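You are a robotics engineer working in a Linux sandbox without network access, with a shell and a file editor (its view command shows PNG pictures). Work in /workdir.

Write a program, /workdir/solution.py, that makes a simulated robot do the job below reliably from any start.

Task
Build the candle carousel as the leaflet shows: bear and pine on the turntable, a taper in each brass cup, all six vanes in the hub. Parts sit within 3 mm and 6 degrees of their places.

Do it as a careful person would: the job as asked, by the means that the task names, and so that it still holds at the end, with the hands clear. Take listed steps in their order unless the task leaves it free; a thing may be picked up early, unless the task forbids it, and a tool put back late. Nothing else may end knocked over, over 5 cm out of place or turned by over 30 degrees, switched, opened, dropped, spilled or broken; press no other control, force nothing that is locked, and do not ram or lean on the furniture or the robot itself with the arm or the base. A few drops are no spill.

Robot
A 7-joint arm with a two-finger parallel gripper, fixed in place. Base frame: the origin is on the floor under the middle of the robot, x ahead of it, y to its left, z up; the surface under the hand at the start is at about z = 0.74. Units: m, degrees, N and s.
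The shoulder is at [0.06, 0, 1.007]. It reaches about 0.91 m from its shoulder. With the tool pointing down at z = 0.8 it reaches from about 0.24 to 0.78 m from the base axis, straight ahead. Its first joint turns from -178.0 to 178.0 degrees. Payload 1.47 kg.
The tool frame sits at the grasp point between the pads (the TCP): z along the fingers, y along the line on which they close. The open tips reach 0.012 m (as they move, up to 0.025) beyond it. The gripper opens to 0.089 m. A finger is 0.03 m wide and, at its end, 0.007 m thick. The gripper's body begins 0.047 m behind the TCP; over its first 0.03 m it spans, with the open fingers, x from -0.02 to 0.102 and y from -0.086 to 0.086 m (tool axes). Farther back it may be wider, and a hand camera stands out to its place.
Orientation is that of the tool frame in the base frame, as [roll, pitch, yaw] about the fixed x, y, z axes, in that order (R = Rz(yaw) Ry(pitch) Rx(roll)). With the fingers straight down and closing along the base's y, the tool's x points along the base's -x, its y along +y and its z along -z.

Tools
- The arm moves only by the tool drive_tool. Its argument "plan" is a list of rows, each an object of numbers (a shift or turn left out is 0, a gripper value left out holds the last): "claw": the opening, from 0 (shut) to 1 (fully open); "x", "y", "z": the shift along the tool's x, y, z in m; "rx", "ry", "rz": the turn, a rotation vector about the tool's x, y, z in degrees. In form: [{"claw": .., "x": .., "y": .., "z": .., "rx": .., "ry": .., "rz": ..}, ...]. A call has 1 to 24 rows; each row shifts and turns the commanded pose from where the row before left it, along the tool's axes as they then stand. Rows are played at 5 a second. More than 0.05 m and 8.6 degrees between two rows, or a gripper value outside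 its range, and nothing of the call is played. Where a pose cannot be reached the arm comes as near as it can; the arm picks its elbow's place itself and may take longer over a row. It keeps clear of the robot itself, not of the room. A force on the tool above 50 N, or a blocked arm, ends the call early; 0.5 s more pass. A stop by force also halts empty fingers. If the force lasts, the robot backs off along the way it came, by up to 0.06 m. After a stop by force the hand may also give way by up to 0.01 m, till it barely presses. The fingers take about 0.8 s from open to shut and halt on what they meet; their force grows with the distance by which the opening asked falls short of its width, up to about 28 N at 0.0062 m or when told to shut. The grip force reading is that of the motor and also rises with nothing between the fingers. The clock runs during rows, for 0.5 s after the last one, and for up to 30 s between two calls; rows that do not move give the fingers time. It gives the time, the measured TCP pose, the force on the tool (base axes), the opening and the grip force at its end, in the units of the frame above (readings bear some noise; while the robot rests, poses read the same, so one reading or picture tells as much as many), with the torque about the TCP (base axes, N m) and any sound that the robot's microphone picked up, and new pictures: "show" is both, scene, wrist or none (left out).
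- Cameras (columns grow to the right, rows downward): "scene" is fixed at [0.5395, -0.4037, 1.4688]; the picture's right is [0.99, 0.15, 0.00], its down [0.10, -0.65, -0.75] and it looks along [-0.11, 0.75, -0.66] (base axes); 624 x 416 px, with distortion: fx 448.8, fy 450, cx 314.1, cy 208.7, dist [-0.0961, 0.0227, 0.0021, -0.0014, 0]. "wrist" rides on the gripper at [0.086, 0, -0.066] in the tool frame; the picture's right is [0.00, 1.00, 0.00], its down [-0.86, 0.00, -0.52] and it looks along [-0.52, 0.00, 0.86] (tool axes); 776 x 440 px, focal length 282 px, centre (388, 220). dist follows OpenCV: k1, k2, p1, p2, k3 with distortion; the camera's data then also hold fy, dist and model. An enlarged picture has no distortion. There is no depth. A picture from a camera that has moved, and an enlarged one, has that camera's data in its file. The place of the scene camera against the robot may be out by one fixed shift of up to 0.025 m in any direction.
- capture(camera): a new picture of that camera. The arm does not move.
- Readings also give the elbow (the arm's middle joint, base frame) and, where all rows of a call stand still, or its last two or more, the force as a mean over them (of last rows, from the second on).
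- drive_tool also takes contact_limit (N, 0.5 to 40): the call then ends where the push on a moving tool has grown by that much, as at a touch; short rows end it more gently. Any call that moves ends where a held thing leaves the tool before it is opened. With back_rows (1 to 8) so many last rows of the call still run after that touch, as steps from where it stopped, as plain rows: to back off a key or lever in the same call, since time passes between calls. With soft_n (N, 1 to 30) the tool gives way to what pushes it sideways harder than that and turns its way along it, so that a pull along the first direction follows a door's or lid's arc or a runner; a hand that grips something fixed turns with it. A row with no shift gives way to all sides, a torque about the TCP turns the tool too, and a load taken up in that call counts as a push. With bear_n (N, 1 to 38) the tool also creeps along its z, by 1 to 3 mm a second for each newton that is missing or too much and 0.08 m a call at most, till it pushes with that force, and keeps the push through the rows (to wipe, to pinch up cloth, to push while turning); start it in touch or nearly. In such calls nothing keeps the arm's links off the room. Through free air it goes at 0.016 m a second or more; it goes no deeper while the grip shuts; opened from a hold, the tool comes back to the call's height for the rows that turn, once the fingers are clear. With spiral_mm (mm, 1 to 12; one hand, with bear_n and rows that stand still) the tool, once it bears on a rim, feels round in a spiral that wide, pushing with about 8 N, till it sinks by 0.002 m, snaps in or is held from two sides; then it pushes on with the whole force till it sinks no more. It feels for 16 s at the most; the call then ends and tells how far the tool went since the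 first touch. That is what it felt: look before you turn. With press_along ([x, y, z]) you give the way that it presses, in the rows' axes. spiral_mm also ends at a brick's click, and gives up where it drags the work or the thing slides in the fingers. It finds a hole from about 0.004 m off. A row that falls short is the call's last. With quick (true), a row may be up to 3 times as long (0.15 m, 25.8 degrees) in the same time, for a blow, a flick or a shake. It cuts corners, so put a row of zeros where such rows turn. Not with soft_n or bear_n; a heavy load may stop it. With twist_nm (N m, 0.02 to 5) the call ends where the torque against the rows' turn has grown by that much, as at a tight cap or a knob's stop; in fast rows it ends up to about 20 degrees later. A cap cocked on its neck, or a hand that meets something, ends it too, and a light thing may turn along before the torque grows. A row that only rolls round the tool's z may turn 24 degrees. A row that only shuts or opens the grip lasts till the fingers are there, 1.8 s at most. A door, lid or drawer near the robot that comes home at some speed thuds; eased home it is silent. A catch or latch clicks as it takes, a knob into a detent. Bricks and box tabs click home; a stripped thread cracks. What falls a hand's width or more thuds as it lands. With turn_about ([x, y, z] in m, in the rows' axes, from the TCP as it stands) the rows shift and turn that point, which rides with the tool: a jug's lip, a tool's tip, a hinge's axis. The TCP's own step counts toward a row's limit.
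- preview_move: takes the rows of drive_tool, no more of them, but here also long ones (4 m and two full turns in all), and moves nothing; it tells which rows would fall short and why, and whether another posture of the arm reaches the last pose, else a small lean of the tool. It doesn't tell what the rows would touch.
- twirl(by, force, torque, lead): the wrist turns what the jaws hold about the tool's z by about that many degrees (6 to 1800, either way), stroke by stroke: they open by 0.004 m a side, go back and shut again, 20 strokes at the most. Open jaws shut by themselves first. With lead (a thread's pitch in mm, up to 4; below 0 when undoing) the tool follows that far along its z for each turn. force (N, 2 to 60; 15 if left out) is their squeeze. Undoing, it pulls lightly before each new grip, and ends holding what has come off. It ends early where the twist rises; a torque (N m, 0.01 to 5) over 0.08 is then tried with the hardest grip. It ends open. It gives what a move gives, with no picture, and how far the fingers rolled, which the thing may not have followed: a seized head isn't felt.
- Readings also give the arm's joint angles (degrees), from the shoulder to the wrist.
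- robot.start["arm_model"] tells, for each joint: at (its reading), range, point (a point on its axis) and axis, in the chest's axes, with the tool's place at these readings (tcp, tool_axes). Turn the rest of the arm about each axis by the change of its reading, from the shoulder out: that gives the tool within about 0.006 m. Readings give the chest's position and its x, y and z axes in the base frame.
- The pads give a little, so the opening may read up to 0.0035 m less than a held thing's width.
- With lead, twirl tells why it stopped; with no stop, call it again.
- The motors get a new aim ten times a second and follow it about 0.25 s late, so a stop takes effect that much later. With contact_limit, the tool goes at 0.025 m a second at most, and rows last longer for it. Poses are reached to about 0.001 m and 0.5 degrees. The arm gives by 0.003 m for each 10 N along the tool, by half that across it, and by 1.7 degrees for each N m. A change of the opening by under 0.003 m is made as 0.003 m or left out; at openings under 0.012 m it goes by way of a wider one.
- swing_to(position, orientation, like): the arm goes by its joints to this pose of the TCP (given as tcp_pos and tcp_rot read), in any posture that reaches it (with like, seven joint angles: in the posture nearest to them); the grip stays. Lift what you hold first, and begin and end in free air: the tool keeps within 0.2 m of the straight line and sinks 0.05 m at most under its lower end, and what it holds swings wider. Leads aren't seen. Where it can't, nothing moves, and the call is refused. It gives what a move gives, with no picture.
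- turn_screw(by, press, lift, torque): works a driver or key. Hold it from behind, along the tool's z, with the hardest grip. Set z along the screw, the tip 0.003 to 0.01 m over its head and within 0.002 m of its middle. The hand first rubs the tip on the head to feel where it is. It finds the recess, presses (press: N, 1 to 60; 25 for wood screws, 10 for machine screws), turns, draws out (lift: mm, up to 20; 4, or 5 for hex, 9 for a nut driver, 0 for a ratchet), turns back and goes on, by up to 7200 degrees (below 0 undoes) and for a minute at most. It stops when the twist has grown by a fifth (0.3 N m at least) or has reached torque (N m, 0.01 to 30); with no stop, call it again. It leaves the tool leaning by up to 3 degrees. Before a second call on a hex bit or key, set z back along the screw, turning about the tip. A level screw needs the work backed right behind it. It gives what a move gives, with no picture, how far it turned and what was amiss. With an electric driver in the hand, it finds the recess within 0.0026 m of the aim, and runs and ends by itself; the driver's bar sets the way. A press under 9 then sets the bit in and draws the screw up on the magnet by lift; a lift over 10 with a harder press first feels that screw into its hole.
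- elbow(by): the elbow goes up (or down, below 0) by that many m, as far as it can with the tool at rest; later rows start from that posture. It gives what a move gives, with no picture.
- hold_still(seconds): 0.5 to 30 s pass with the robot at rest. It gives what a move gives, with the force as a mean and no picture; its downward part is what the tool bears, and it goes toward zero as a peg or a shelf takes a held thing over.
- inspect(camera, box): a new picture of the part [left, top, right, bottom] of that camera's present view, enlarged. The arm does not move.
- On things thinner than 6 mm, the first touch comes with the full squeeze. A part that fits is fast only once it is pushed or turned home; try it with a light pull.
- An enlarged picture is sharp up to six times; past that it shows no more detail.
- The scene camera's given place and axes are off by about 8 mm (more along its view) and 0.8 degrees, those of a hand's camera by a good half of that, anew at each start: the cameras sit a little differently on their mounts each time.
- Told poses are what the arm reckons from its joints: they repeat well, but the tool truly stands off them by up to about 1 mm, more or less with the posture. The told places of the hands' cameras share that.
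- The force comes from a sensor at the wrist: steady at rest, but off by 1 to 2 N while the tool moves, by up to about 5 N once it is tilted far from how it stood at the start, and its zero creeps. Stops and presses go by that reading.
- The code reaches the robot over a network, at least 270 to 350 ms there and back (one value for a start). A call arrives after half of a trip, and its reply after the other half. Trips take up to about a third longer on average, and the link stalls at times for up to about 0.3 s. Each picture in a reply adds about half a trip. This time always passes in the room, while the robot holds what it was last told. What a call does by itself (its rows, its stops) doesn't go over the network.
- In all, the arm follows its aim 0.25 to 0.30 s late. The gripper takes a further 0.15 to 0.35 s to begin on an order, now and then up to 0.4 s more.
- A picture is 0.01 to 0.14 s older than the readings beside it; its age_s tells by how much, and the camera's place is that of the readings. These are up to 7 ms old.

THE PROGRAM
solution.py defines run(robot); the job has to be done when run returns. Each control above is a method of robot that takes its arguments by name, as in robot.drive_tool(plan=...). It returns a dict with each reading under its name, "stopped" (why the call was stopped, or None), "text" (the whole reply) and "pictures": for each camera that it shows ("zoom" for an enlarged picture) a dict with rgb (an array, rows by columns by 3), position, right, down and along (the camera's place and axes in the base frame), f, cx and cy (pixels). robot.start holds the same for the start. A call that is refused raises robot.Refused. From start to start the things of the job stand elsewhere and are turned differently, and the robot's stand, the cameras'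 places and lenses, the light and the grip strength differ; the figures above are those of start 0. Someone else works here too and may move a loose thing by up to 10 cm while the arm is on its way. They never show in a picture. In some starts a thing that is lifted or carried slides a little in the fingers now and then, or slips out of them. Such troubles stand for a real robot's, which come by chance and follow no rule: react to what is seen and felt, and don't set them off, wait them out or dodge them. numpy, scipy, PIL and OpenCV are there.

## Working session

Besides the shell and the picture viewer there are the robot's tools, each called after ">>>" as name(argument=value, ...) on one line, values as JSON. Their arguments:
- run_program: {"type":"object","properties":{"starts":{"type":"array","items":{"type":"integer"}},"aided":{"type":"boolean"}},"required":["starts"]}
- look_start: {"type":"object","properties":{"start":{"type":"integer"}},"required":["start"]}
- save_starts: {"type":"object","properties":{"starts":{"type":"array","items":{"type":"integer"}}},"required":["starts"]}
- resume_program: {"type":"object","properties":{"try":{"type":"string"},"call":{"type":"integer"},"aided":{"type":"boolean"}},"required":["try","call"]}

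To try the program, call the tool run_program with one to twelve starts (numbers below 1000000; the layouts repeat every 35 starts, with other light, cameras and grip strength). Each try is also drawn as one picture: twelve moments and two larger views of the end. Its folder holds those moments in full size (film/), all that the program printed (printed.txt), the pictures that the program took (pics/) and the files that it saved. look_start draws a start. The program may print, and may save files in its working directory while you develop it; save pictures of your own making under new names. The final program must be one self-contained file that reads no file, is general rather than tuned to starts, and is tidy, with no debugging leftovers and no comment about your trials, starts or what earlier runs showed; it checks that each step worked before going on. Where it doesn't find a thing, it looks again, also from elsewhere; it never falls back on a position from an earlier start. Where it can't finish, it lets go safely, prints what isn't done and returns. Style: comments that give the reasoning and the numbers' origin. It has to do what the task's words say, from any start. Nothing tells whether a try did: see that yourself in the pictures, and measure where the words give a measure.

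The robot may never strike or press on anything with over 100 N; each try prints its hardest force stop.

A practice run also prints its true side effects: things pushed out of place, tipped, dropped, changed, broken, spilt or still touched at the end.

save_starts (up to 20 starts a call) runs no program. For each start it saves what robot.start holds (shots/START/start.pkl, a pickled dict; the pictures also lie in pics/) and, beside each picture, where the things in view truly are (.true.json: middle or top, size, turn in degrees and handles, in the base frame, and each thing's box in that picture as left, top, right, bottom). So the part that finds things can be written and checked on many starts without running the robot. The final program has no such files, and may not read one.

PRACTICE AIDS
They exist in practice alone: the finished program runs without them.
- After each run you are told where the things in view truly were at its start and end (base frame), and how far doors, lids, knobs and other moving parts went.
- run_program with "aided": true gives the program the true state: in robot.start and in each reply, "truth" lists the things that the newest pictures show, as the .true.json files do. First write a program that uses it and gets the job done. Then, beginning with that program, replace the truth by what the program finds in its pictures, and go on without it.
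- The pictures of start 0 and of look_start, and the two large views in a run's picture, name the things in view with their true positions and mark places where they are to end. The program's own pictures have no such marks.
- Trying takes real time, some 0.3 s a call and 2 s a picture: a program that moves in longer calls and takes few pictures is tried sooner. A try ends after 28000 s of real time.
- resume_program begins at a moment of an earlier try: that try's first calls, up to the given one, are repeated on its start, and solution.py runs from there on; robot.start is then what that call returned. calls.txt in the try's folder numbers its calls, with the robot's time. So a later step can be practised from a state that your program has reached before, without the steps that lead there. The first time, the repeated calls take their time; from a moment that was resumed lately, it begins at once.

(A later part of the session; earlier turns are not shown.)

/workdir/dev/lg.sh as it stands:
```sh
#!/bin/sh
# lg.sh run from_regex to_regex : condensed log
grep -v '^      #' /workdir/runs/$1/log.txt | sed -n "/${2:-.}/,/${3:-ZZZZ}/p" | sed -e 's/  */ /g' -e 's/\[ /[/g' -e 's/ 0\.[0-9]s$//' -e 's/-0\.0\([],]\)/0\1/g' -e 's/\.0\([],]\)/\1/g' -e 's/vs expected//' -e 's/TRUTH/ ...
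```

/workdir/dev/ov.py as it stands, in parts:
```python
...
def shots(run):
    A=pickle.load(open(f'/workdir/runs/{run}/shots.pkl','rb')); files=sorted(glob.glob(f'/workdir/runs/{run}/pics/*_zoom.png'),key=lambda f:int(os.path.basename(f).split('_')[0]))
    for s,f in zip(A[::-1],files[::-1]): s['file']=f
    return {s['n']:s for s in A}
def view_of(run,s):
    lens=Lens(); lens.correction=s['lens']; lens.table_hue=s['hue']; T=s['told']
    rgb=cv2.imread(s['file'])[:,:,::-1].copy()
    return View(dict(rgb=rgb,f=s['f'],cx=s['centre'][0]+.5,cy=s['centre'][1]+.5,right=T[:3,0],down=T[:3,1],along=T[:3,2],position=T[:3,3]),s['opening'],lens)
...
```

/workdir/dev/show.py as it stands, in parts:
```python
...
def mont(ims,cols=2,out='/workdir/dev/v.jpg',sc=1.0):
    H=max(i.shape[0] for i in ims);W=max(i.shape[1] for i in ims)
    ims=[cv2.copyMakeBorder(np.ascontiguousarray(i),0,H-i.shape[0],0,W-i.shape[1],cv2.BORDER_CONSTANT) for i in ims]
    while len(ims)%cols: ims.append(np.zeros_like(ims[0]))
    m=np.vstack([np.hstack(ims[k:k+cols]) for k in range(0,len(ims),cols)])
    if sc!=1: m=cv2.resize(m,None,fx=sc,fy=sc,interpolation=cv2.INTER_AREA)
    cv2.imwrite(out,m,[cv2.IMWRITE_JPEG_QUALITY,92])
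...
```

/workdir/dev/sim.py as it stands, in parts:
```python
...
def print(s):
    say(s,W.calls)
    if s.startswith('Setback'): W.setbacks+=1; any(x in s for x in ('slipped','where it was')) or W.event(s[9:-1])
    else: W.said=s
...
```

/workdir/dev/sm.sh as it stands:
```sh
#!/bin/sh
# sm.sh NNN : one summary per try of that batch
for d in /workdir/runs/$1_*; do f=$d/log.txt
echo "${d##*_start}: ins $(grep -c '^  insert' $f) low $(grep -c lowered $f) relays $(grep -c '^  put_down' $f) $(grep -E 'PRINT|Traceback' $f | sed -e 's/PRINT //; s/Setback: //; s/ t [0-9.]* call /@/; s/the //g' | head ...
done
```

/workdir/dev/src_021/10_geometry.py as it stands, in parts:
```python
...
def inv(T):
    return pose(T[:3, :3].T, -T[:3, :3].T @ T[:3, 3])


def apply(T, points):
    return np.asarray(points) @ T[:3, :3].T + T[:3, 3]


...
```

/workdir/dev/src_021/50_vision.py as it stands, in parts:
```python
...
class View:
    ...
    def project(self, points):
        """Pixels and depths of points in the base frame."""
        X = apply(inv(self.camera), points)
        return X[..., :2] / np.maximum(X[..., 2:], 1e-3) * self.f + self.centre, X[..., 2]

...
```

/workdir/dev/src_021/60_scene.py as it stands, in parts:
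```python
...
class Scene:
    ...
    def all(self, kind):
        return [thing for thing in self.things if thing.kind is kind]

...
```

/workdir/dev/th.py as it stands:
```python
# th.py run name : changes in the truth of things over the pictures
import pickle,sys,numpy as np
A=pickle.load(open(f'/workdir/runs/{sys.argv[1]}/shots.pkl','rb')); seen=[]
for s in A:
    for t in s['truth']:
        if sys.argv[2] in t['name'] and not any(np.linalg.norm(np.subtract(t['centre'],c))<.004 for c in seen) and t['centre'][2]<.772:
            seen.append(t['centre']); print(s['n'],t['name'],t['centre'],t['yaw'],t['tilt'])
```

>>> run_program(starts=[175,176,177,183,185,186,188,189,190,191,192,193], aided=true)

```text
start 175: the program ran to its end; ended at 1404 s after 749 calls; force stops 0; side effects: none; picture: runs/021_start175/film.png
truly, at the start (base frame, m): carousel base middle [0.341, 0.336, 0.779], turned -38.0 degrees; carousel turntable middle [-0.003, 0.664, 0.815], turned 71.0 degrees; fretwork bear middle [0.302, 0.696, 0.762], turned -132.0 degrees; fretwork pine middle [0.142, 0.605, 0.774], turned 31.0 degrees; beeswax taper middle [0.675, 0.023, 0.788], turned -30.0 degrees; beeswax taper middle [0.702, 0.071, 0.788], turned -30.0 degrees; beeswax taper middle [0.73, 0.118, 0.788], turned -30.0 degrees; vane hub middle [0.561, 0.213, 0.749], turned 51.0 degrees; carousel vane middle [0.05, 0.469, 0.747], turned -83.0 degrees; carousel vane middle [0.229, 0.596, 0.747], turned 32.0 degrees; carousel vane middle [0.188, 0.49, 0.763], turned 136.0 degrees; carousel vane middle [0.424, 0.055, 0.763], turned -40.0 degrees; carousel vane middle [0.466, 0.105, 0.763], turned -40.0 degrees; carousel vane middle [0.508, 0.155, 0.763], turned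 -40.0 degrees; vane holder middle [0.171, 0.415, 0.752], turned 136.0 degrees
truly, at the end (base frame, m): carousel base middle [0.341, 0.336, 0.779], turned -38.0 degrees; carousel turntable middle [0.341, 0.336, 0.843], turned 139.0 degrees; fretwork bear middle [0.47, 0.345, 0.762], turned 109.0 degrees; fretwork pine middle [0.142, 0.605, 0.774], turned 31.0 degrees; beeswax taper middle [0.675, 0.023, 0.788], turned -30.0 degrees; beeswax taper middle [0.702, 0.071, 0.788], turned -30.0 degrees; beeswax taper middle [0.73, 0.118, 0.788], turned -30.0 degrees; vane hub middle [0.561, 0.213, 0.749], turned 51.0 degrees; carousel vane middle [0.05, 0.469, 0.747], turned -83.0 degrees; carousel vane middle [0.229, 0.596, 0.747], turned 32.0 degrees; carousel vane middle [0.188, 0.49, 0.763], turned 136.0 degrees; carousel vane middle [0.424, 0.055, 0.763], turned -40.0 degrees; carousel vane middle [0.466, 0.105, 0.763], turned -40.0 degrees; carousel vane middle [0.508, 0.155, 0.763], turned -40.0 degrees; vane holder middle [0.436, 0.13, 0.752], turned -40.0 degrees; candle block middle [0.702, 0.071, 0.751], turned 60.0 degrees
Not built in: bear, pine, taper, hub, vane.

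start 176: the program ran to its end; ended at 3664 s after 1683 calls; force stops 0; side effects: carousel rack0 was pushed out of place; picture: runs/021_start176/film.png
truly, at the start (base frame, m): carousel base middle [0.392, 0.321, 0.779], turned -41.0 degrees; carousel turntable middle [0.061, 0.612, 0.815], turned 46.0 degrees; fretwork bear middle [0.254, 0.652, 0.762], turned 26.0 degrees; fretwork pine middle [0.109, 0.723, 0.774], turned -123.0 degrees; beeswax taper middle [0.603, -0.023, 0.788], turned -59.0 degrees; beeswax taper middle [0.65, 0.005, 0.788], turned -59.0 degrees; beeswax taper middle [0.697, 0.034, 0.788], turned -59.0 degrees; vane hub middle [0.621, 0.343, 0.749], turned 137.0 degrees; carousel vane middle [0.132, 0.457, 0.747], turned 153.0 degrees; carousel vane middle [0.346, 0.573, 0.747], turned -35.0 degrees; carousel vane middle [0.277, 0.508, 0.763], turned 134.0 degrees; carousel vane middle [0.507, 0.086, 0.763], turned -53.0 degrees; carousel vane middle [0.559, 0.125, 0.763], turned -53.0 degrees; carousel vane middle [0.612, 0.163, 0.763], turned -53.0 degrees; vane holder middle [0.536, 0.156, 0.752], turned -53.0 degrees; candle block middle [0.65, 0.005, 0.751], turned 31.0 degrees
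truly, at the end (base frame, m): carousel base middle [0.392, 0.321, 0.779], turned -41.0 degrees; carousel turntable middle [0.392, 0.321, 0.843], turned -47.0 degrees; fretwork pine middle [0.365, 0.35, 0.808], turned 43.0 degrees; beeswax taper middle [0.453, 0.391, 0.807], turned 27.0 degrees; beeswax taper middle [0.421, 0.232, 0.807], turned 41.0 degrees; beeswax taper middle [0.3, 0.34, 0.807], turned -58.0 degrees; vane hub middle [0.391, 0.321, 0.912], turned -110.0 degrees; carousel vane middle [0.321, 0.309, 0.921], turned -170.0 degrees; carousel vane middle [0.367, 0.255, 0.921], turned -110.0 degrees; carousel vane middle [0.346, 0.376, 0.921], turned 130.0 degrees; carousel vane middle [0.419, 0.295, 0.822], turned 152.0 degrees; carousel vane middle [0.437, 0.267, 0.921], turned -50.0 degrees; carousel vane middle [0.416, 0.388, 0.921], turned 70.0 degrees; candle block middle [0.65, 0.005, 0.751], turned 31.0 degrees; vane holder middle [0.535, 0.157, 0.752], turned -53.0 degrees
solution.py:2639: UserWarning: Gimbal lock detected. Setting third angle to zero since it is not possible to uniquely determine all angles.
  log(f"    plan {part.kind.name} cost {P.cost:.1f} {dt:.1f}s",*(() if P.grasp is None else (f"grasp {ps(P.grasp.tool)} w{P.grasp.width*1e3:.1f}",'seat' if P.goal.home else 'TABLE',ps(P.goal.pose))))
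Not built in: vane.

start 177: the program ran to its end; ended at 1534 s after 742 calls; force stops 0; side effects: none; picture: runs/021_start177/film.png
truly, at the start (base frame, m): carousel base middle [0.349, 0.347, 0.779], turned 136.0 degrees; carousel turntable middle [-0.055, 0.593, 0.815], turned 108.0 degrees; fretwork bear middle [0.066, 0.647, 0.762], turned 85.0 degrees; fretwork pine middle [0.155, 0.727, 0.774], turned 68.0 degrees; beeswax taper middle [0.546, -0.02, 0.788], turned -47.0 degrees; beeswax taper middle [0.586, 0.018, 0.788], turned -47.0 degrees; beeswax taper middle [0.626, 0.055, 0.788], turned -47.0 degrees; vane hub middle [0.77, 0.023, 0.749], turned -143.0 degrees; carousel vane middle [0.095, 0.426, 0.763], turned 137.0 degrees; carousel vane middle [0.204, 0.628, 0.747], turned 107.0 degrees; carousel vane middle [0.184, 0.521, 0.763], turned 137.0 degrees; carousel vane middle [0.557, 0.1, 0.747], turned 39.0 degrees; carousel vane middle [0.446, 0.122, 0.749], turned 38.0 degrees; carousel vane middle [0.544, 0.28, 0.747], turned 82.0 degrees; vane holder middle [0.168, 0.446, 0.752], turned 137.0 degrees; vane holder middle [0.428, 0.173, 0.752], turned -45.0 degrees
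truly, at the end (base frame, m): carousel base middle [0.349, 0.347, 0.779], turned 136.0 degrees; carousel turntable middle [0.349, 0.347, 0.843], turned -39.0 degrees; fretwork bear middle [0.377, 0.319, 0.796], turned -130.0 degrees; fretwork pine middle [0.318, 0.372, 0.808], turned -130.0 degrees; beeswax taper middle [0.282, 0.279, 0.807], turned -179.0 degrees; beeswax taper middle [0.44, 0.323, 0.807], turned 88.0 degrees; beeswax taper middle [0.323, 0.437, 0.807], turned 31.0 degrees; vane hub middle [0.349, 0.347, 0.912], turned -43.0 degrees; carousel vane middle [0.333, 0.278, 0.921], turned -103.0 degrees; carousel vane middle [0.366, 0.416, 0.921], turned 77.0 degrees; carousel vane middle [0.297, 0.396, 0.921], turned 137.0 degrees; carousel vane middle [0.417, 0.368, 0.921], turned 17.0 degrees; carousel vane middle [0.281, 0.327, 0.921], turned -163.0 degrees; carousel vane middle [0.401, 0.299, 0.921], turned -43.0 degrees; vane holder middle [0.169, 0.445, 0.752], turned 137.0 degrees; vane holder middle [0.428, 0.173, 0.752], turned -45.0 degrees
The carousel is built.

start 183: the program ran to its end; ended at 1716 s after 825 calls; force stops 0; side effects: none; picture: runs/021_start183/film.png
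truly, at the start (base frame, m): carousel base middle [0.39, 0.315, 0.779], turned -47.0 degrees; carousel turntable middle [0.015, 0.571, 0.815], turned 60.0 degrees; fretwork bear middle [0.214, 0.686, 0.762], turned 50.0 degrees; fretwork pine middle [0.3, 0.641, 0.774], turned -139.0 degrees; beeswax taper middle [0.646, -0.033, 0.788], turned -58.0 degrees; beeswax taper middle [0.693, -0.003, 0.788], turned -58.0 degrees; beeswax taper middle [0.739, 0.026, 0.788], turned -58.0 degrees; vane hub middle [0.686, 0.158, 0.749], turned -88.0 degrees; carousel vane middle [0.137, 0.439, 0.747], turned 2.0 degrees; carousel vane middle [0.325, 0.591, 0.747], turned 38.0 degrees; carousel vane middle [0.261, 0.502, 0.763], turned 135.0 degrees; carousel vane middle [0.651, 0.263, 0.747], turned 30.0 degrees; carousel vane middle [0.537, 0.119, 0.763], turned -42.0 degrees; carousel vane middle [0.549, 0.413, 0.747], turned -51.0 degrees; vane holder middle [0.243, 0.428, 0.752], turned 135.0 degrees; vane holder middle [0.508, 0.145, 0.752], turned -42.0 degrees
truly, at the end (base frame, m): carousel base middle [0.39, 0.315, 0.779], turned -47.0 degrees; carousel turntable middle [0.39, 0.314, 0.843], turned 134.0 degrees; fretwork bear middle [0.365, 0.345, 0.796], turned 46.0 degrees; fretwork pine middle [0.418, 0.286, 0.808], turned 43.0 degrees; beeswax taper middle [0.3, 0.342, 0.807], turned 107.0 degrees; beeswax taper middle [0.411, 0.223, 0.807], turned -136.0 degrees; beeswax taper middle [0.459, 0.379, 0.807], turned 74.0 degrees; vane hub middle [0.39, 0.314, 0.912], turned -165.0 degrees; carousel vane middle [0.409, 0.383, 0.921], turned 75.0 degrees; carousel vane middle [0.44, 0.264, 0.921], turned -45.0 degrees; carousel vane middle [0.372, 0.246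, 0.921], turned -105.0 degrees; carousel vane middle [0.459, 0.332, 0.921], turned 15.0 degrees; carousel vane middle [0.321, 0.296, 0.921], turned -165.0 degrees; carousel vane middle [0.34, 0.365, 0.921], turned 135.0 degrees; vane holder middle [0.508, 0.145, 0.752], turned -42.0 degrees
The carousel is built.

start 185: the program ran to its end; ended at 1555 s after 927 calls; force stops 0; side effects: none; picture: runs/021_start185/film.png
truly, at the start (base frame, m): carousel base middle [0.41, 0.339, 0.779], turned -43.0 degrees; carousel turntable middle [0.118, 0.583, 0.815], turned -45.0 degrees; fretwork bear middle [0.32, 0.682, 0.762], turned 164.0 degrees; fretwork pine middle [0.21, 0.632, 0.774], turned -113.0 degrees; beeswax taper middle [0.698, -0.016, 0.788], turned -44.0 degrees; beeswax taper middle [0.736, 0.024, 0.788], turned -44.0 degrees; beeswax taper middle [0.775, 0.063, 0.788], turned -44.0 degrees; vane hub middle [0.714, 0.166, 0.749], turned -178.0 degrees; carousel vane middle [0.182, 0.436, 0.763], turned 143.0 degrees; carousel vane middle [0.221, 0.488, 0.763], turned 143.0 degrees; carousel vane middle [0.5, 0.54, 0.747], turned -17.0 degrees; carousel vane middle [0.588, 0.422, 0.747], turned 128.0 degrees; carousel vane middle [0.585, 0.119, 0.747], turned 10.0 degrees; carousel vane middle [0.812, 0.343, 0.747], turned -55.0 degrees; vane holder middle [0.253, 0.465, 0.752], turned 143.0 degrees
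truly, at the end (base frame, m): carousel base middle [0.41, 0.339, 0.779], turned -43.0 degrees; carousel turntable middle [0.41, 0.339, 0.843], turned -47.0 degrees; fretwork bear middle [0.434, 0.308, 0.796], turned -138.0 degrees; fretwork pine middle [0.037, 0.53, 0.755], turned -150.0 degrees; beeswax taper middle [0.698, -0.016, 0.788], turned -44.0 degrees; beeswax taper middle [0.736, 0.024, 0.788], turned -44.0 degrees; beeswax taper middle [0.775, 0.063, 0.788], turned -44.0 degrees; vane hub middle [0.714, 0.166, 0.749], turned -178.0 degrees; carousel vane middle [0.182, 0.436, 0.763], turned 143.0 degrees; carousel vane middle [0.221, 0.488, 0.763], turned 143.0 degrees; carousel vane middle [0.5, 0.54, 0.747], turned -17.0 degrees; carousel vane middle [0.588, 0.422, 0.747], turned 128.0 degrees; carousel vane middle [0.585, 0.119, 0.747], turned 10.0 degrees; carousel vane middle [0.812, 0.343, 0.747], turned -55.0 degrees; vane holder middle [0.534, 0.208, 0.752], turned -45.0 degrees; candle block middle [0.736, 0.024, 0.751], turned 46.0 degrees
Not built in: pine, taper, hub, vane.

start 186: the program ran to its end; ended at 1547 s after 890 calls; force stops 0; side effects: none; picture: runs/021_start186/film.png
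truly, at the start (base frame, m): carousel base middle [0.396, 0.255, 0.779], turned -45.0 degrees; carousel turntable middle [0.028, 0.53, 0.815], turned -29.0 degrees; fretwork bear middle [0.164, 0.587, 0.762], turned 174.0 degrees; fretwork pine middle [0.188, 0.51, 0.774], turned -53.0 degrees; beeswax taper middle [0.671, -0.163, 0.788], turned -21.0 degrees; beeswax taper middle [0.69, -0.111, 0.788], turned -21.0 degrees; beeswax taper middle [0.71, -0.06, 0.788], turned -21.0 degrees; vane hub middle [0.57, 0.05, 0.749], turned -51.0 degrees; carousel vane middle [0.317, 0.682, 0.747], turned 125.0 degrees; carousel vane middle [0.365, 0.469, 0.747], turned -172.0 degrees; carousel vane middle [0.252, 0.437, 0.763], turned 125.0 degrees; carousel vane middle [0.426, 0.017, 0.746], turned 0.0 degrees; carousel vane middle [0.72, 0.099, 0.747], turned -70.0 degrees; carousel vane middle [0.639, 0.212, 0.747], turned -79.0 degrees; vane holder middle [0.499, 0.102, 0.752], turned -45.0 degrees; candle block middle [0.69, -0.111, 0.751], turned 69.0 degrees
truly, at the end (base frame, m): carousel base middle [0.396, 0.255, 0.779], turned -45.0 degrees; carousel turntable middle [0.396, 0.255, 0.843], turned -52.0 degrees; fretwork bear middle [0.417, 0.222, 0.796], turned -143.0 degrees; fretwork pine middle [0.153, 0.57, 0.755], turned 125.0 degrees; beeswax taper middle [0.671, -0.163, 0.788], turned -21.0 degrees; beeswax taper middle [0.69, -0.111, 0.788], turned -21.0 degrees; beeswax taper middle [0.71, -0.06, 0.788], turned -21.0 degrees; vane hub middle [0.57, 0.05, 0.749], turned -51.0 degrees; carousel vane middle [0.317, 0.682, 0.747], turned 125.0 degrees; carousel vane middle [0.365, 0.469, 0.747], turned -172.0 degrees; carousel vane middle [0.252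, 0.437, 0.763], turned 125.0 degrees; carousel vane middle [0.426, 0.017, 0.746], turned 0.0 degrees; carousel vane middle [0.72, 0.099, 0.747], turned -70.0 degrees; carousel vane middle [0.639, 0.212, 0.747], turned -79.0 degrees; vane holder middle [0.499, 0.102, 0.752], turned -45.0 degrees; candle block middle [0.69, -0.111, 0.751], turned 69.0 degrees
Not built in: pine, taper, hub, vane.

start 188: the program ran to its end; ended at 1462 s after 786 calls; force stops 0; side effects: none; picture: runs/021_start188/film.png
truly, at the start (base frame, m): carousel base middle [0.415, 0.329, 0.779], turned -48.0 degrees; carousel turntable middle [0.073, 0.635, 0.815], turned 141.0 degrees; fretwork bear middle [0.24, 0.766, 0.762], turned -159.0 degrees; fretwork pine middle [0.174, 0.566, 0.774], turned 157.0 degrees; beeswax taper middle [0.611, -0.045, 0.788], turned -36.0 degrees; beeswax taper middle [0.644, 0.0, 0.788], turned -36.0 degrees; beeswax taper middle [0.677, 0.044, 0.788], turned -36.0 degrees; vane hub middle [0.511, 0.03, 0.749], turned -166.0 degrees; carousel vane middle [0.186, 0.412, 0.763], turned 133.0 degrees; carousel vane middle [0.234, 0.456, 0.763], turned 133.0 degrees; carousel vane middle [0.328, 0.576, 0.747], turned 156.0 degrees; carousel vane middle [0.694, 0.235, 0.747], turned -46.0 degrees; carousel vane middle [0.527, 0.145, 0.763], turned -45.0 degrees; carousel vane middle [0.646, 0.166, 0.747], turned -60.0 degrees; vane holder middle [0.261, 0.427, 0.752], turned 133.0 degrees; carousel leaflet middle [0.625, 0.567, 0.873], turned -33.0 degrees
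truly, at the end (base frame, m): carousel base middle [0.415, 0.329, 0.779], turned -48.0 degrees; carousel turntable middle [0.415, 0.328, 0.843], turned -46.0 degrees; fretwork pine middle [0.443, 0.3, 0.808], turned -138.0 degrees; beeswax taper middle [0.484, 0.392, 0.807], turned 7.0 degrees; beeswax taper middle [0.624, 0.234, 0.749], turned -135.0 degrees; vane hub middle [0.511, 0.03, 0.749], turned -166.0 degrees; carousel vane middle [0.186, 0.412, 0.763], turned 133.0 degrees; carousel vane middle [0.357, 0.589, 0.747], turned 128.0 degrees; carousel vane middle [0.694, 0.235, 0.747], turned -46.0 degrees; carousel vane middle [0.527, 0.145, 0.763], turned -45.0 degrees; carousel vane middle [0.664, 0.178, 0.748], turned -82.0 degrees; vane holder middle [0.499, 0.173, 0.752], turned -45.0 degrees; candle block middle [0.644, 0.0, 0.751], turned 54.0 degrees
Not built in: taper, hub, vane.

start 189: the program ran to its end; ended at 1447 s after 750 calls; force stops 0; side effects: carousel rack0 tipped; picture: runs/021_start189/film.png
truly, at the start (base frame, m): carousel base middle [0.383, 0.222, 0.779], turned -43.0 degrees; carousel turntable middle [0.16, 0.679, 0.815], turned 26.0 degrees; fretwork bear middle [0.377, 0.569, 0.762], turned -130.0 degrees; fretwork pine middle [0.445, 0.438, 0.774], turned -29.0 degrees; beeswax taper middle [0.617, -0.119, 0.788], turned -53.0 degrees; beeswax taper middle [0.661, -0.086, 0.788], turned -53.0 degrees; beeswax taper middle [0.705, -0.053, 0.788], turned -53.0 degrees; vane hub middle [0.769, 0.045, 0.749], turned -134.0 degrees; carousel vane middle [0.101, 0.419, 0.747], turned -105.0 degrees; carousel vane middle [0.278, 0.565, 0.747], turned -113.0 degrees; carousel vane middle [0.274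, 0.407, 0.763], turned 129.0 degrees; carousel vane middle [0.67, 0.127, 0.747], turned 51.0 degrees; carousel vane middle [0.537, 0.06, 0.763], turned -48.0 degrees; carousel vane middle [0.552, -0.054, 0.747], turned 41.0 degrees; vane holder middle [0.247, 0.336, 0.752], turned 129.0 degrees
truly, at the end (base frame, m): carousel base middle [0.382, 0.222, 0.779], turned -43.0 degrees; carousel turntable middle [0.382, 0.222, 0.843], turned -57.0 degrees; fretwork bear middle [0.364, 0.257, 0.796], turned 33.0 degrees; fretwork pine middle [0.403, 0.189, 0.808], turned 33.0 degrees; beeswax taper middle [0.291, 0.243, 0.807], turned 25.0 degrees; beeswax taper middle [0.409, 0.132, 0.807], turned -38.0 degrees; beeswax taper middle [0.446, 0.291, 0.807], turned -69.0 degrees; vane hub middle [0.382, 0.222, 0.912], turned -117.0 degrees; carousel vane middle [0.453, 0.226, 0.921], turned 3.0 degrees; carousel vane middle [0.311, 0.218, 0.921], turned -177.0 degrees; carousel vane middle [0.349, 0.159, 0.921], turned -117.0 degrees; carousel vane middle [0.415, 0.285, 0.921], turned 63.0 degrees; carousel vane middle [0.343, 0.282, 0.921], turned 123.0 degrees; carousel vane middle [0.42, 0.162, 0.921], turned -57.0 degrees; vane holder middle [0.51, 0.09, 0.752], turned -48.0 degrees; carousel leaflet middle [0.692, 0.458, 0.873], turned -35.0 degrees
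The carousel is built.

start 190: the program ran to its end; ended at 1272 s after 683 calls; force stops 0; side effects: none; picture: runs/021_start190/film.png
truly, at the start (base frame, m): carousel base middle [0.306, 0.286, 0.779], turned -45.0 degrees; carousel turntable middle [-0.059, 0.616, 0.815], turned -58.0 degrees; fretwork bear middle [0.283, 0.536, 0.762], turned 66.0 degrees; fretwork pine middle [0.352, 0.456, 0.774], turned 42.0 degrees; beeswax taper middle [0.604, -0.016, 0.788], turned -73.0 degrees; beeswax taper middle [0.657, 0.0, 0.788], turned -73.0 degrees; beeswax taper middle [0.709, 0.016, 0.788], turned -73.0 degrees; vane hub middle [0.533, 0.052, 0.749], turned -44.0 degrees; carousel vane middle [0.142, 0.585, 0.747], turned -166.0 degrees; carousel vane middle [0.214, 0.744, 0.747], turned 115.0 degrees; carousel vane middle [0.224, 0.492, 0.763], turned 131.0 degrees; carousel vane middle [0.397, 0.079, 0.763], turned -50.0 degrees; carousel vane middle [0.692, 0.308, 0.747], turned 49.0 degrees; carousel vane middle [0.518, 0.316, 0.747], turned 127.0 degrees; vane holder middle [0.422, 0.151, 0.752], turned -50.0 degrees; candle block middle [0.657, 0.0, 0.751], turned 17.0 degrees
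truly, at the end (base frame, m): carousel base middle [0.306, 0.286, 0.779], turned -45.0 degrees; carousel turntable middle [0.307, 0.286, 0.843], turned -41.0 degrees; fretwork bear middle [0.334, 0.257, 0.796], turned -133.0 degrees; fretwork pine middle [0.277, 0.311, 0.808], turned -129.0 degrees; beeswax taper middle [0.216, 0.31, 0.807], turned -52.0 degrees; beeswax taper middle [0.373, 0.352, 0.807], turned 64.0 degrees; beeswax taper middle [0.33, 0.196, 0.807], turned 122.0 degrees; vane hub middle [0.307, 0.286, 0.912], turned 139.0 degrees; carousel vane middle [0.24, 0.262, 0.921], turned -161.0 degrees; carousel vane middle [0.294, 0.216, 0.921], turned -101.0 degrees; carousel vane middle [0.253, 0.332, 0.921], turned 139.0 degrees; carousel vane middle [0.374, 0.309, 0.921], turned 19.0 degrees; carousel vane middle [0.32, 0.355, 0.921], turned 79.0 degrees; carousel vane middle [0.361, 0.24, 0.921], turned -41.0 degrees; vane holder middle [0.422, 0.151, 0.752], turned -50.0 degrees
The carousel is built.

start 191: the program ran to its end; ended at 1244 s after 678 calls; force stops 0; side effects: none; picture: runs/021_start191/film.png
truly, at the start (base frame, m): carousel base middle [0.472, 0.315, 0.779], turned -46.0 degrees; carousel turntable middle [0.291, 0.775, 0.815], turned 96.0 degrees; fretwork bear middle [0.221, 0.61, 0.762], turned 27.0 degrees; fretwork pine middle [0.463, 0.534, 0.774], turned 107.0 degrees; beeswax taper middle [0.726, 0.052, 0.788], turned -42.0 degrees; beeswax taper middle [0.764, 0.092, 0.788], turned -42.0 degrees; beeswax taper middle [0.801, 0.133, 0.788], turned -42.0 degrees; vane hub middle [0.766, 0.324, 0.749], turned 116.0 degrees; carousel vane middle [0.231, 0.427, 0.763], turned 130.0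 degrees; carousel vane middle [0.281, 0.469, 0.763], turned 130.0 degrees; carousel vane middle [0.331, 0.51, 0.763], turned 130.0 degrees; carousel vane middle [0.535, 0.088, 0.749], turned 7.0 degrees; carousel vane middle [0.713, 0.248, 0.747], turned -69.0 degrees; carousel vane middle [0.64, 0.154, 0.749], turned -147.0 degrees; vane holder middle [0.58, 0.167, 0.752], turned -47.0 degrees; vane holder middle [0.307, 0.438, 0.752], turned 130.0 degrees
truly, at the end (base frame, m): carousel base middle [0.472, 0.315, 0.779], turned -46.0 degrees; carousel turntable middle [0.471, 0.315, 0.843], turned -53.0 degrees; fretwork bear middle [0.492, 0.282, 0.796], turned -144.0 degrees; fretwork pine middle [0.448, 0.346, 0.808], turned -141.0 degrees; beeswax taper middle [0.495, 0.224, 0.807], turned 40.0 degrees; beeswax taper middle [0.381, 0.341, 0.807], turned -147.0 degrees; beeswax taper middle [0.54, 0.381, 0.807], turned -28.0 degrees; vane hub middle [0.471, 0.315, 0.912], turned -53.0 degrees; carousel vane middle [0.444, 0.25, 0.921], turned -113.0 degrees; carousel vane middle [0.542, 0.324, 0.921], turned 7.0 degrees; carousel vane middle [0.429, 0.372, 0.921], turned 127.0 degrees; carousel vane middle [0.5, 0.38, 0.921], turned 67.0 degrees; carousel vane middle [0.401, 0.307, 0.921], turned -173.0 degrees; carousel vane middle [0.514, 0.258, 0.921], turned -53.0 degrees; vane holder middle [0.307, 0.438, 0.752], turned 130.0 degrees
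The carousel is built.

start 192: the program ran to its end; ended at 1525 s after 904 calls; force stops 0; side effects: carousel pine on the floor; picture: runs/021_start192/film.png
truly, at the start (base frame, m): carousel base middle [0.319, 0.388, 0.779], turned -46.0 degrees; carousel turntable middle [-0.012, 0.601, 0.815], turned -46.0 degrees; fretwork bear middle [0.062, 0.784, 0.762], turned 122.0 degrees; fretwork pine middle [0.269, 0.628, 0.774], turned -89.0 degrees; beeswax taper middle [0.529, -0.033, 0.788], turned -13.0 degrees; beeswax taper middle [0.542, 0.021, 0.788], turned -13.0 degrees; beeswax taper middle [0.555, 0.074, 0.788], turned -13.0 degrees; vane hub middle [0.64, 0.264, 0.749], turned -138.0 degrees; carousel vane middle [0.044, 0.452, 0.763], turned 121.0 degrees; carousel vane middle [0.173, 0.513, 0.75], turned 163.0 degrees; carousel vane middle [-0.062, 0.747, 0.747], turned -171.0 degrees; carousel vane middle [0.407, 0.116, 0.747], turned 76.0 degrees; carousel vane middle [0.506, 0.305, 0.747], turned -9.0 degrees; carousel vane middle [0.446, 0.211, 0.763], turned -45.0 degrees; vane holder middle [0.12, 0.453, 0.752], turned 121.0 degrees; carousel leaflet middle [0.505, 0.606, 0.873], turned -44.0 degrees
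truly, at the end (base frame, m): carousel base middle [0.319, 0.388, 0.779], turned -46.0 degrees; carousel turntable middle [0.319, 0.387, 0.843], turned -31.0 degrees; fretwork bear middle [0.351, 0.364, 0.796], turned -124.0 degrees; beeswax taper middle [0.529, -0.033, 0.788], turned -13.0 degrees; beeswax taper middle [0.542, 0.021, 0.788], turned -13.0 degrees; beeswax taper middle [0.555, 0.074, 0.788], turned -13.0 degrees; vane hub middle [0.64, 0.264, 0.749], turned -138.0 degrees; carousel vane middle [0.044, 0.452, 0.763], turned 121.0 degrees; carousel vane middle [0.173, 0.513, 0.75], turned 163.0 degrees; carousel vane middle [-0.062, 0.747, 0.747], turned -171.0 degrees; carousel vane middle [0.407, 0.116, 0.747], turned 76.0 degrees; carousel vane middle [0.506, 0.305, 0.747], turned -9.0 degrees; carousel vane middle [0.446, 0.211, 0.763], turned -45.0 degrees; candle block middle [0.542, 0.021, 0.751], turned 77.0 degrees; vane holder middle [0.372, 0.192, 0.752], turned -45.0 degrees
Not built in: pine, taper, hub, vane.

start 193: the program ran to its end; ended at 1394 s after 713 calls; force stops 0; side effects: none; picture: runs/021_start193/film.png
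truly, at the start (base frame, m): carousel base middle [0.438, 0.358, 0.779], turned -43.0 degrees; fretwork bear middle [0.309, 0.658, 0.762], turned 75.0 degrees; fretwork pine middle [0.24, 0.741, 0.774], turned 1.0 degrees; beeswax taper middle [0.681, 0.055, 0.788], turned -48.0 degrees; beeswax taper middle [0.722, 0.092, 0.788], turned -48.0 degrees; beeswax taper middle [0.763, 0.129, 0.788], turned -48.0 degrees; vane hub middle [0.777, -0.051, 0.749], turned 88.0 degrees; carousel vane middle [0.185, 0.428, 0.763], turned 141.0 degrees; carousel vane middle [0.226, 0.479, 0.763], turned 141.0 degrees; carousel vane middle [0.352, 0.553, 0.747], turned 146.0 degrees; carousel vane middle [0.516, 0.134, 0.763], turned -45.0 degrees; carousel vane middle [0.642, 0.167, 0.747], turned -43.0 degrees; carousel vane middle [0.647, 0.309, 0.747], turned 18.0 degrees; vane holder middle [0.257, 0.454, 0.752], turned 141.0 degrees; vane holder middle [0.534, 0.208, 0.752], turned -45.0 degrees; carousel leaflet middle [0.7, 0.579, 0.873], turned -27.0 degrees
truly, at the end (base frame, m): carousel base middle [0.438, 0.358, 0.779], turned -43.0 degrees; carousel turntable middle [0.438, 0.357, 0.843], turned 132.0 degrees; fretwork bear middle [0.462, 0.325, 0.796], turned -140.0 degrees; fretwork pine middle [0.412, 0.387, 0.808], turned -134.0 degrees; beeswax taper middle [0.465, 0.267, 0.807], turned 117.0 degrees; beeswax taper middle [0.346, 0.379, 0.807], turned -31.0 degrees; beeswax taper middle [0.503, 0.426, 0.807], turned -32.0 degrees; vane hub middle [0.438, 0.357, 0.912], turned 134.0 degrees; carousel vane middle [0.457, 0.425, 0.921], turned 74.0 degrees; carousel vane middle [0.369, 0.339, 0.921], turned -166.0 degrees; carousel vane middle [0.419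, 0.288, 0.921], turned -106.0 degrees; carousel vane middle [0.388, 0.408, 0.921], turned 134.0 degrees; carousel vane middle [0.507, 0.375, 0.921], turned 14.0 degrees; carousel vane middle [0.488, 0.306, 0.921], turned -46.0 degrees; vane holder middle [0.534, 0.209, 0.752], turned -45.0 degrees; vane holder middle [0.257, 0.454, 0.752], turned 141.0 degrees
The carousel is built.
```

```bash
cd /workdir
dev/sm.sh 021 7 | cut -c1-520
```

```text
175: ins 1 low 1 relays 3 CHAOS drops bear at [521.0, 472.0, 1030.0] r_base 225 inside 299@90;bear slipped out of fingers.@93;bear slipped out of fingers.@200;no loose bear is to be seen.@268;no loose bear is to be seen.@334;no loose bear is to be seen.@403;no loose bear is to be seen.@472;
176: ins 12 low 15 relays 3 CHAOS drops taper at [447.0, 202.0, 994.0] r_base 131 inside 125@163;taper slipped out of fingers.@166;a vane holder is no longer where it was.@486;CHAOS drops vane at [441.0, 273.0, 992.0] r_base 70 inside 171@536;vane slipped out of fingers.@539;there is no way to take vane.@794;vane is not where it was.@846;
177: ins 13 low 13 relays 4 CHAOS drops turntable at [344.0, 356.0, 921.0] r_base 11 inside 214@69;turntable slipped out of fingers.@72;CHAOS drops vane at [494.0, 144.0, 1058.0] r_base 250 inside 170@542;vane slipped out of fingers.@545;a vane is no longer where it was.@677;The carousel is built.@742;
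183: ins 13 low 13 relays 6 CHAOS drops bear at [452.0, 375.0, 930.0] r_base 87 inside 247@96;bear slipped out of fingers.@99;CHAOS drops vane at [364.0, 320.0, 983.0] r_base 26 inside 146@490;vane slipped out of fingers.@493;The carousel is built.@825;
185: ins 2 low 2 relays 2 CHAOS drops pine at [106.0, 568.0, 825.0] r_base 381 inside 90@159;pine slipped out of fingers.@162;no loose pine is to be seen.@232;no loose pine is to be seen.@301;no loose pine is to be seen.@371;no loose pine is to be seen.@440;no loose pine is to be seen.@509;
186: ins 2 low 2 relays 0 CHAOS drops pine at [191.0, 518.0, 882.0] r_base 334 inside 211@154;pine slipped out of fingers.@157;no loose pine is to be seen.@223;no loose pine is to be seen.@285;no loose pine is to be seen.@351;no loose pine is to be seen.@414;no loose pine is to be seen.@483;
188: ins 5 low 5 relays 3 CHAOS drops turntable at [291.0, 517.0, 930.0] r_base 225 inside 237@65;turntable slipped out of fingers.@68;CHAOS drops taper at [505.0, 190.0, 1000.0] r_base 166 inside 156@362;taper slipped out of fingers.@365;there is no way to take vane.@400;there is no way to take vane.@438;there is no way to take vane.@476;
189: ins 13 low 13 relays 2 CHAOS drops hub at [735.0, 52.0, 956.0] r_base 392 inside 260@274;hub slipped out of fingers.@277;CHAOS drops vane at [281.0, 573.0, 888.0] r_base 364 inside 322@384;vane slipped out of fingers.@387;base is not to be seen.@499;The carousel is built.@750;
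190: ins 13 low 13 relays 4 CHAOS drops pine at [155.0, 504.0, 980.0] r_base 266 inside 187@169;pine slipped out of fingers.@172;CHAOS drops taper at [570.0, 104.0, 1002.0] r_base 320 inside 198@286;taper slipped out of fingers.@289;The carousel is built.@683;
191: ins 13 low 13 relays 1 bear slipped out of fingers.@94;CHAOS drops taper at [574.0, 183.0, 1007.0] r_base 166 inside 156@224;taper slipped out of fingers.@227;CHAOS drops hub at [738.0, 314.0, 954.0] r_base 265 inside 364@387;hub slipped out of fingers.@390;The carousel is built.@678;
192: ins 2 low 2 relays 1 CHAOS drops pine at [264.0, 422.0, 986.0] r_base 65 inside 213@185;pine slipped out of fingers.@188;no loose pine is to be seen.@265;no loose pine is to be seen.@332;no loose pine is to be seen.@399;no loose pine is to be seen.@479;no loose pine is to be seen.@547;
193: ins 13 low 13 relays 4 CHAOS drops pine at [108.0, 571.0, 827.0] r_base 394 inside 94@202;pine slipped out of fingers.@205;CHAOS drops hub at [639.0, 230.0, 966.0] r_base 238 inside 230@434;hub slipped out of fingers.@437;The carousel is built.@713;
```

```bash
cd /workdir; cat > dev/at.py <<'EOF'
# at.py run name from to : list pictures in which the truth of that thing is in view, with its size in pixels
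from ov import *
run=sys.argv[1]; A=shots(run); out=[]
for n,s in sorted(A.items()):
    if int(sys.argv[3])<=n<=int(sys.argv[4]):
        for t in s['truth']:
            if sys.argv[2] in t['name']:
                C=s['told']@s['lens']; X=apply(inv(C),np.array(t['centre'])); px=X[:2]/X[2]*s['f']+s['centre']
                if (px>0).all() and (px<(776,440)).all(): out.append(f"{n}:({px[0]:.0f},{px[1]:.0f})x{s['f']/X[2]/1000:.1f}")
print(*out)
EOF
cat > dev/crop.py <<'EOF'
# crop.py cols half(m) run:x,y,z:n,n,n ... -> v.jpg crops round a point
from ov import *
ims=[]; half=float(sys.argv[2])
for a in sys.argv[3:]:
    run,p,ns=a.split(':'); A=shots(run); p=np.array(eval(p))
    for n in eval(ns+','):
        v=view_of(run,A[n]); px,d=v.project(p); k=130/(half*v.f/d)
        im=cv2.warpAffine(v.rgb[:,:,::-1],np.array([[k,0,130-k*px[0]],[0,k,130-k*px[1]]]),(260,260),flags=cv2.INTER_CUBIC); cv2.putText(im,str(n),(3,14),0,.5,(255,255,255)); ims.append(im)
mont(ims,int(sys.argv[1]),'v.jpg')
EOF
dev/py at.py 021_start185 pine 162 235; dev/py at.py 021_start186 pine 157 225; dev/py at.py 021_start175 bear 200 270;  W=160 dev/lg.sh 021_start185 | awk '/slipped/{c=1} c' | grep -v "refit" | head -20
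```

```text
167:(361,164)x0.7 169:(165,258)x0.6 171:(122,390)x0.5 185:(331,370)x0.7
161:(440,131)x0.7 163:(192,192)x0.6 165:(101,335)x0.5 177:(181,393)x0.7 179:(409,330)x0.7 183:(93,439)x1.0
205:(544,203)x0.6 207:(340,164)x0.7 209:(167,247)x0.6 211:(116,403)x0.5 215:(190,420)x0.7 217:(370,362)x0.7 219:(554,404)x0.7 225:(238,86)x1.7 227:(510,20)x1.9 242:(352,432)x1.1 250:(424,432)x1.0 253:(202,102)x1.5 256:(262,63)x1.9 260:(611,66)x1.9 268:(749,420)x1.2
PRINT Setback: the pine slipped out of the fingers. t 311.1 call 162
SURVEY t 314.6
 AUDIT
 search leaflet effort0 +1 2s ['[681.4,638.3,740] [0,0,-42]']
 search pine effort0 +0 2s []
 search pine effort2 +0 2s []
 search pine effort0 +0 0s []
 search pine effort1 +0 0s []
 search pine effort2 +0 0s []
 search pine effort0 +0 0s []
 search pine effort1 +0 0s []
 search pine effort2 +0 0s []
 search pine effort0 +0 0s []
 search pine effort1 +0 0s []
 search pine effort2 +0 0s []
 search pine effort0 +0 0s []
 search pine effort1 +0 0s []
 search pine effort2 +0 0s []
 surveyed 18s missing ['pine'] strangers 62
STEP pine t 426.1 call 232
```

```bash
cd /workdir; dev/py crop.py 6 .07 021_start185:.037,.53,.755:167,169,171,185 021_start186:.153,.57,.755:161,163,165,177,179,183 021_start175:.47,.345,.762:205,207,209,225,227,242,253,256
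```

```text
(no output)
```

View /workdir/dev/v.jpg

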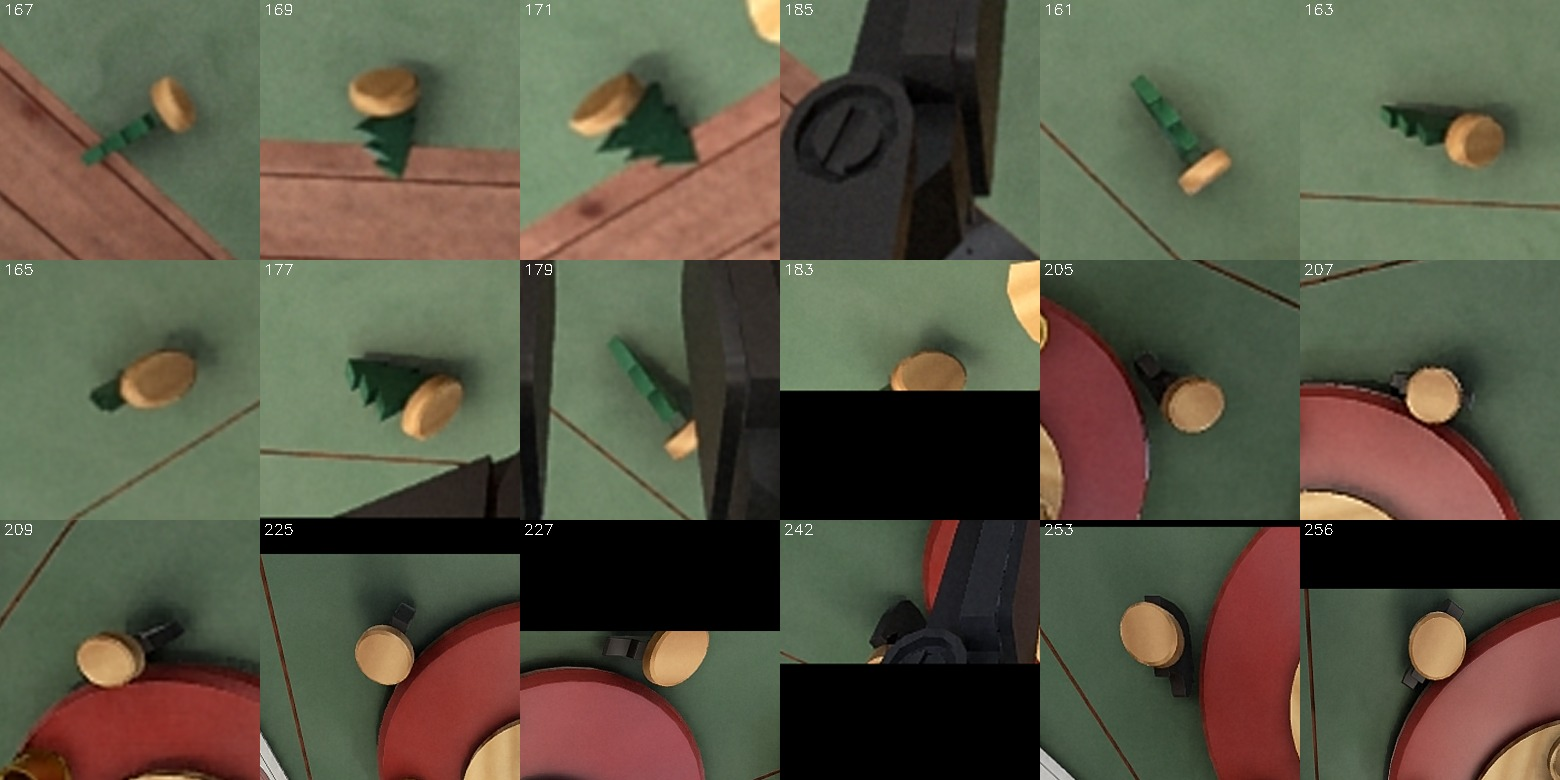

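```bash
cd /workdir; sed -n 1,200p src/20_shape.py | grep -n "def resting" -A22; ctx(){ W=170 dev/lg.sh $1 | awk -v pat="$2" -v a=$3 -v b=$4 -v k=${5:-1} '$0~pat{c++; if(c==k)f=NR} {l[NR]=$0} END{for(i=f-a;i<f+b;i++) print l[i]}'; }; ctx 021_start175 "bear slipped" 14 1 2;  grep '#19[6-9] \|#200 ' runs/021_start175/log.txt | cut -c1-160; echo; ctx 021_start188 "no way to take" 12 1; echo; ctx 021_start189 "base is not to" 6 1;  dev/py th.py 021_start189 holder; dev/py th.py 021_start176 holder
```

```text
142:    def resting(self, down):
143-        """The stable pose on a level surface in which `down` points most nearly down."""
144-        hull = ConvexHull(self.corners)
145-        normals, heights = hull.equations[:, :3], -hull.equations @ np.r_[self.mass_centre, 1]
146-        # A face is stable where the foot of the centre of mass lies within the hull.
147-        feet = self.mass_centre + normals * heights[:, None]
148-        stable = (feet @ normals.T + hull.equations[:, 3]).max(1) < 0.01 * MM
149-        face = np.argmax(np.where(stable, normals @ down, -9))
150-        axis = unit(np.cross(normals[face], -UP) + (1e-9, 0, 0))
151-        R = turn(axis * np.arccos(np.clip(-normals[face, 2], -1, 1)))
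152-        return pose(R, (0, 0, -hull.equations[face, 3]))
153-
154-    def hides(self, points, eye):
155-        """Which points (own frame) lie behind or within this shape, seen from the eye."""
156-        reach = np.linalg.norm(eye - points, axis=1)
157-        ray = (eye - points) / reach[:, None]
158-        hidden = np.zeros(len(points), bool)
159-        near = np.linalg.norm(np.cross(self.centre - points, ray), axis=1) < self.radius
160-        # The solids are shrunk by 0.1 mm, so that an edge is not hidden by its own faces.
161-        height = points[near] @ self.planes[:, :3].T + self.planes[:, 3] + 0.1 * MM
162-        rate = ray[near] @ self.planes[:, :3].T
163-        t = -height / np.where(np.abs(rate) < 1e-9, 1e-9, rate)
164-        enter = np.maximum.reduceat(np.where(rate < -1e-9, t, 0), self.first_plane, axis=1)
 plan bear cost 1.4 0.8s grasp [-20.1,0,43.6] [-180,40,-180] w8.0 seat [370.5,309.9,774.4] [0.1,0.1,-130.7]
 take
 refit bear s0.76 seen4.1/5 moved [-0. -0. 0.] 0.0deg T d[0.1 -0.8 0.5] yaw 0 tilt 0/0
 hold bear s0.53 seen0.20  [1.2,-0.1,0.6] [-0.2,-1.7,0.2] T d[0.1 -0. -0.1] yaw 0 tilt 2/1
 plan bear cost 0.1 0.1s grasp [-19.2,0.1,45.3] [-179.7,38.3,-179.8] w8.0 seat [370.5,309.9,774.4] [0.1,0.1,-130.7]
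 approach
 find_carousel
 hold bear s0.61 seen0.22  [1.1,-0.1,0.6] [-0.2,-1.6,0.2] T d[-0.3 -1.4 -0.4] yaw 0 tilt 0/2
 refit base s0.73 seen0.7/1 moved [0.3 0.5 -0. ] 0.0deg T d[0.6 -0.2 0.7] yaw 0 tilt 0/0
 refit turntable s0.79 seen0.8/1 moved [0.2 -0.1 0. ] 0.4deg misfit 0.3mm 0.0deg T d[0.6 -0.3 0.9] yaw 1 tilt 0/0
 hold bear s0.54 seen0.22  [0.7,-0.1,0.3] [-0.4,-0.9,0.3] T d[-0.2 -1.3 -0.2] yaw 0 tilt 1/2
 refit turntable s0.81 seen0.9/1 moved [0. -0. 0.] 0.2deg misfit 0.3mm 0.0deg T d[0.5 -0.3 0.9] yaw 1 tilt 0/0
 hold bear s0.64 seen0.22  [1,-0.1,0.5] [-0.2,-1.3,0.2] T d[0.1 -1.3 -0.6] yaw -0 tilt 0/1
 refit turntable s0.78 seen1.8/2 moved [-0. 0. 0.] 0.3deg misfit 0.3mm 0.1deg T d[0.5 -0.3 0.9] yaw 1 tilt 0/0
PRINT Setback: the bear slipped out of the fingers. t 395.7 call 200
      #196 inspect [0, 0, 776, 440]
      #197 inspect [0, 0, 694, 394]
      #198 drive t392.8 n12 [0.4033, 0.3099, 0.9373] [-179.3, 38.9, 50.0] w0.008 F[0.0, -0.1, 0.0] q[43, 34, 2, 75, -4, 109, -5] ''
      #199 inspect [0, 0, 695, 394]
      #200 drive t395.7 n12 [0.3993, 0.3127, 0.9033] [-179.3, 39.0, 50.1] w0.0 F[-0.2, 0.2, 0.1] q[43, 36, 2, 79, -4, 104, -4] ''

 search leaflet effort0 +1 2s ['[626.1,568,740] [0,0,-36]']
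 search taper effort0 +0 2s []
 search vane effort0 +1 3s ['[654.6,228.8,751.8] [-40.1,7.5,-82.1]']
 search taper effort2 +1 2s ['[649.2,208.3,747.9] [89.9,77,-134.8]']
 surveyed 16s missing [] strangers 0
STEP taper t 760.3 call 392
 study vane [654.6,228.8,751.8] [-40.1,7.5,-82.1]
 refit vane s0.82 seen3.5/4 moved [0.1 -0. 0.1] 0.5deg T d[-0.3 0.1 -0.6] yaw -0 tilt 40/40
 refit vane holder s0.73 seen2.1/4 moved [-0.1 0.4 0.1] 0.0deg T d[-1.4 -0.2 -0.4] yaw 0 tilt 0/0
 refit vane s0.85 seen3.7/4 moved [0.4 -0.2 0.2] 1.1deg T d[-1.1 0.2 -0.2] yaw 0 tilt 34/33
 refit taper s0.78 seen2.9/4 moved [0.1 0.5 0.6] 3.7deg T d[-5.1 4.5 -0.5] yaw -0 tilt 90/90
 plan vane cost inf 8.9s
PRINT Setback: there is no way to take the vane. t 782.0 call 400

 hold vane s0.57 seen0.39  [-0.1,-0.2,0.5] [-0.4,-0.2,0] T d[0.4 0.5 -0.7] yaw -1 tilt 3/4
 refit hub s0.32 seen0.8/1 moved [0.3 0.5 0.1] 0.4deg misfit 1.2mm 4.8deg T d[0.6 0.9 -0.6] yaw 0 tilt 5/5
 find_carousel
 hold vane s0.48 seen0.47  [0.4,-0.1,-0.9] [-0.2,-1.9,-0.1] T d[-0. -0.5 1.5] yaw -1 tilt 5/4
 refit base s0.50 seen0.6/1 moved [-0.3 0.3 0. ] 0.1deg T d[0.6 0.4 -0.2] yaw -0 tilt 0/0
 refit base s0.49 seen0.6/1 moved [-0. -0. 0.] 0.0deg T d[0.6 0.4 -0.1] yaw -0 tilt 0/0
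PRINT Setback: the base is not to be seen. t 946.9 call 499
7 vane holder [0.247, 0.336, 0.752] 129.0 0
9 vane holder [0.51, 0.09, 0.752] -48.0 0
487 vane holder [0.421, 0.035, 0.757] 40.0 167
8 vane holder [0.258, 0.434, 0.752] 134.0 0
10 vane holder [0.536, 0.156, 0.752] -53.0 0
482 vane holder [0.201, 0.64, 0.752] -59.0 0
```

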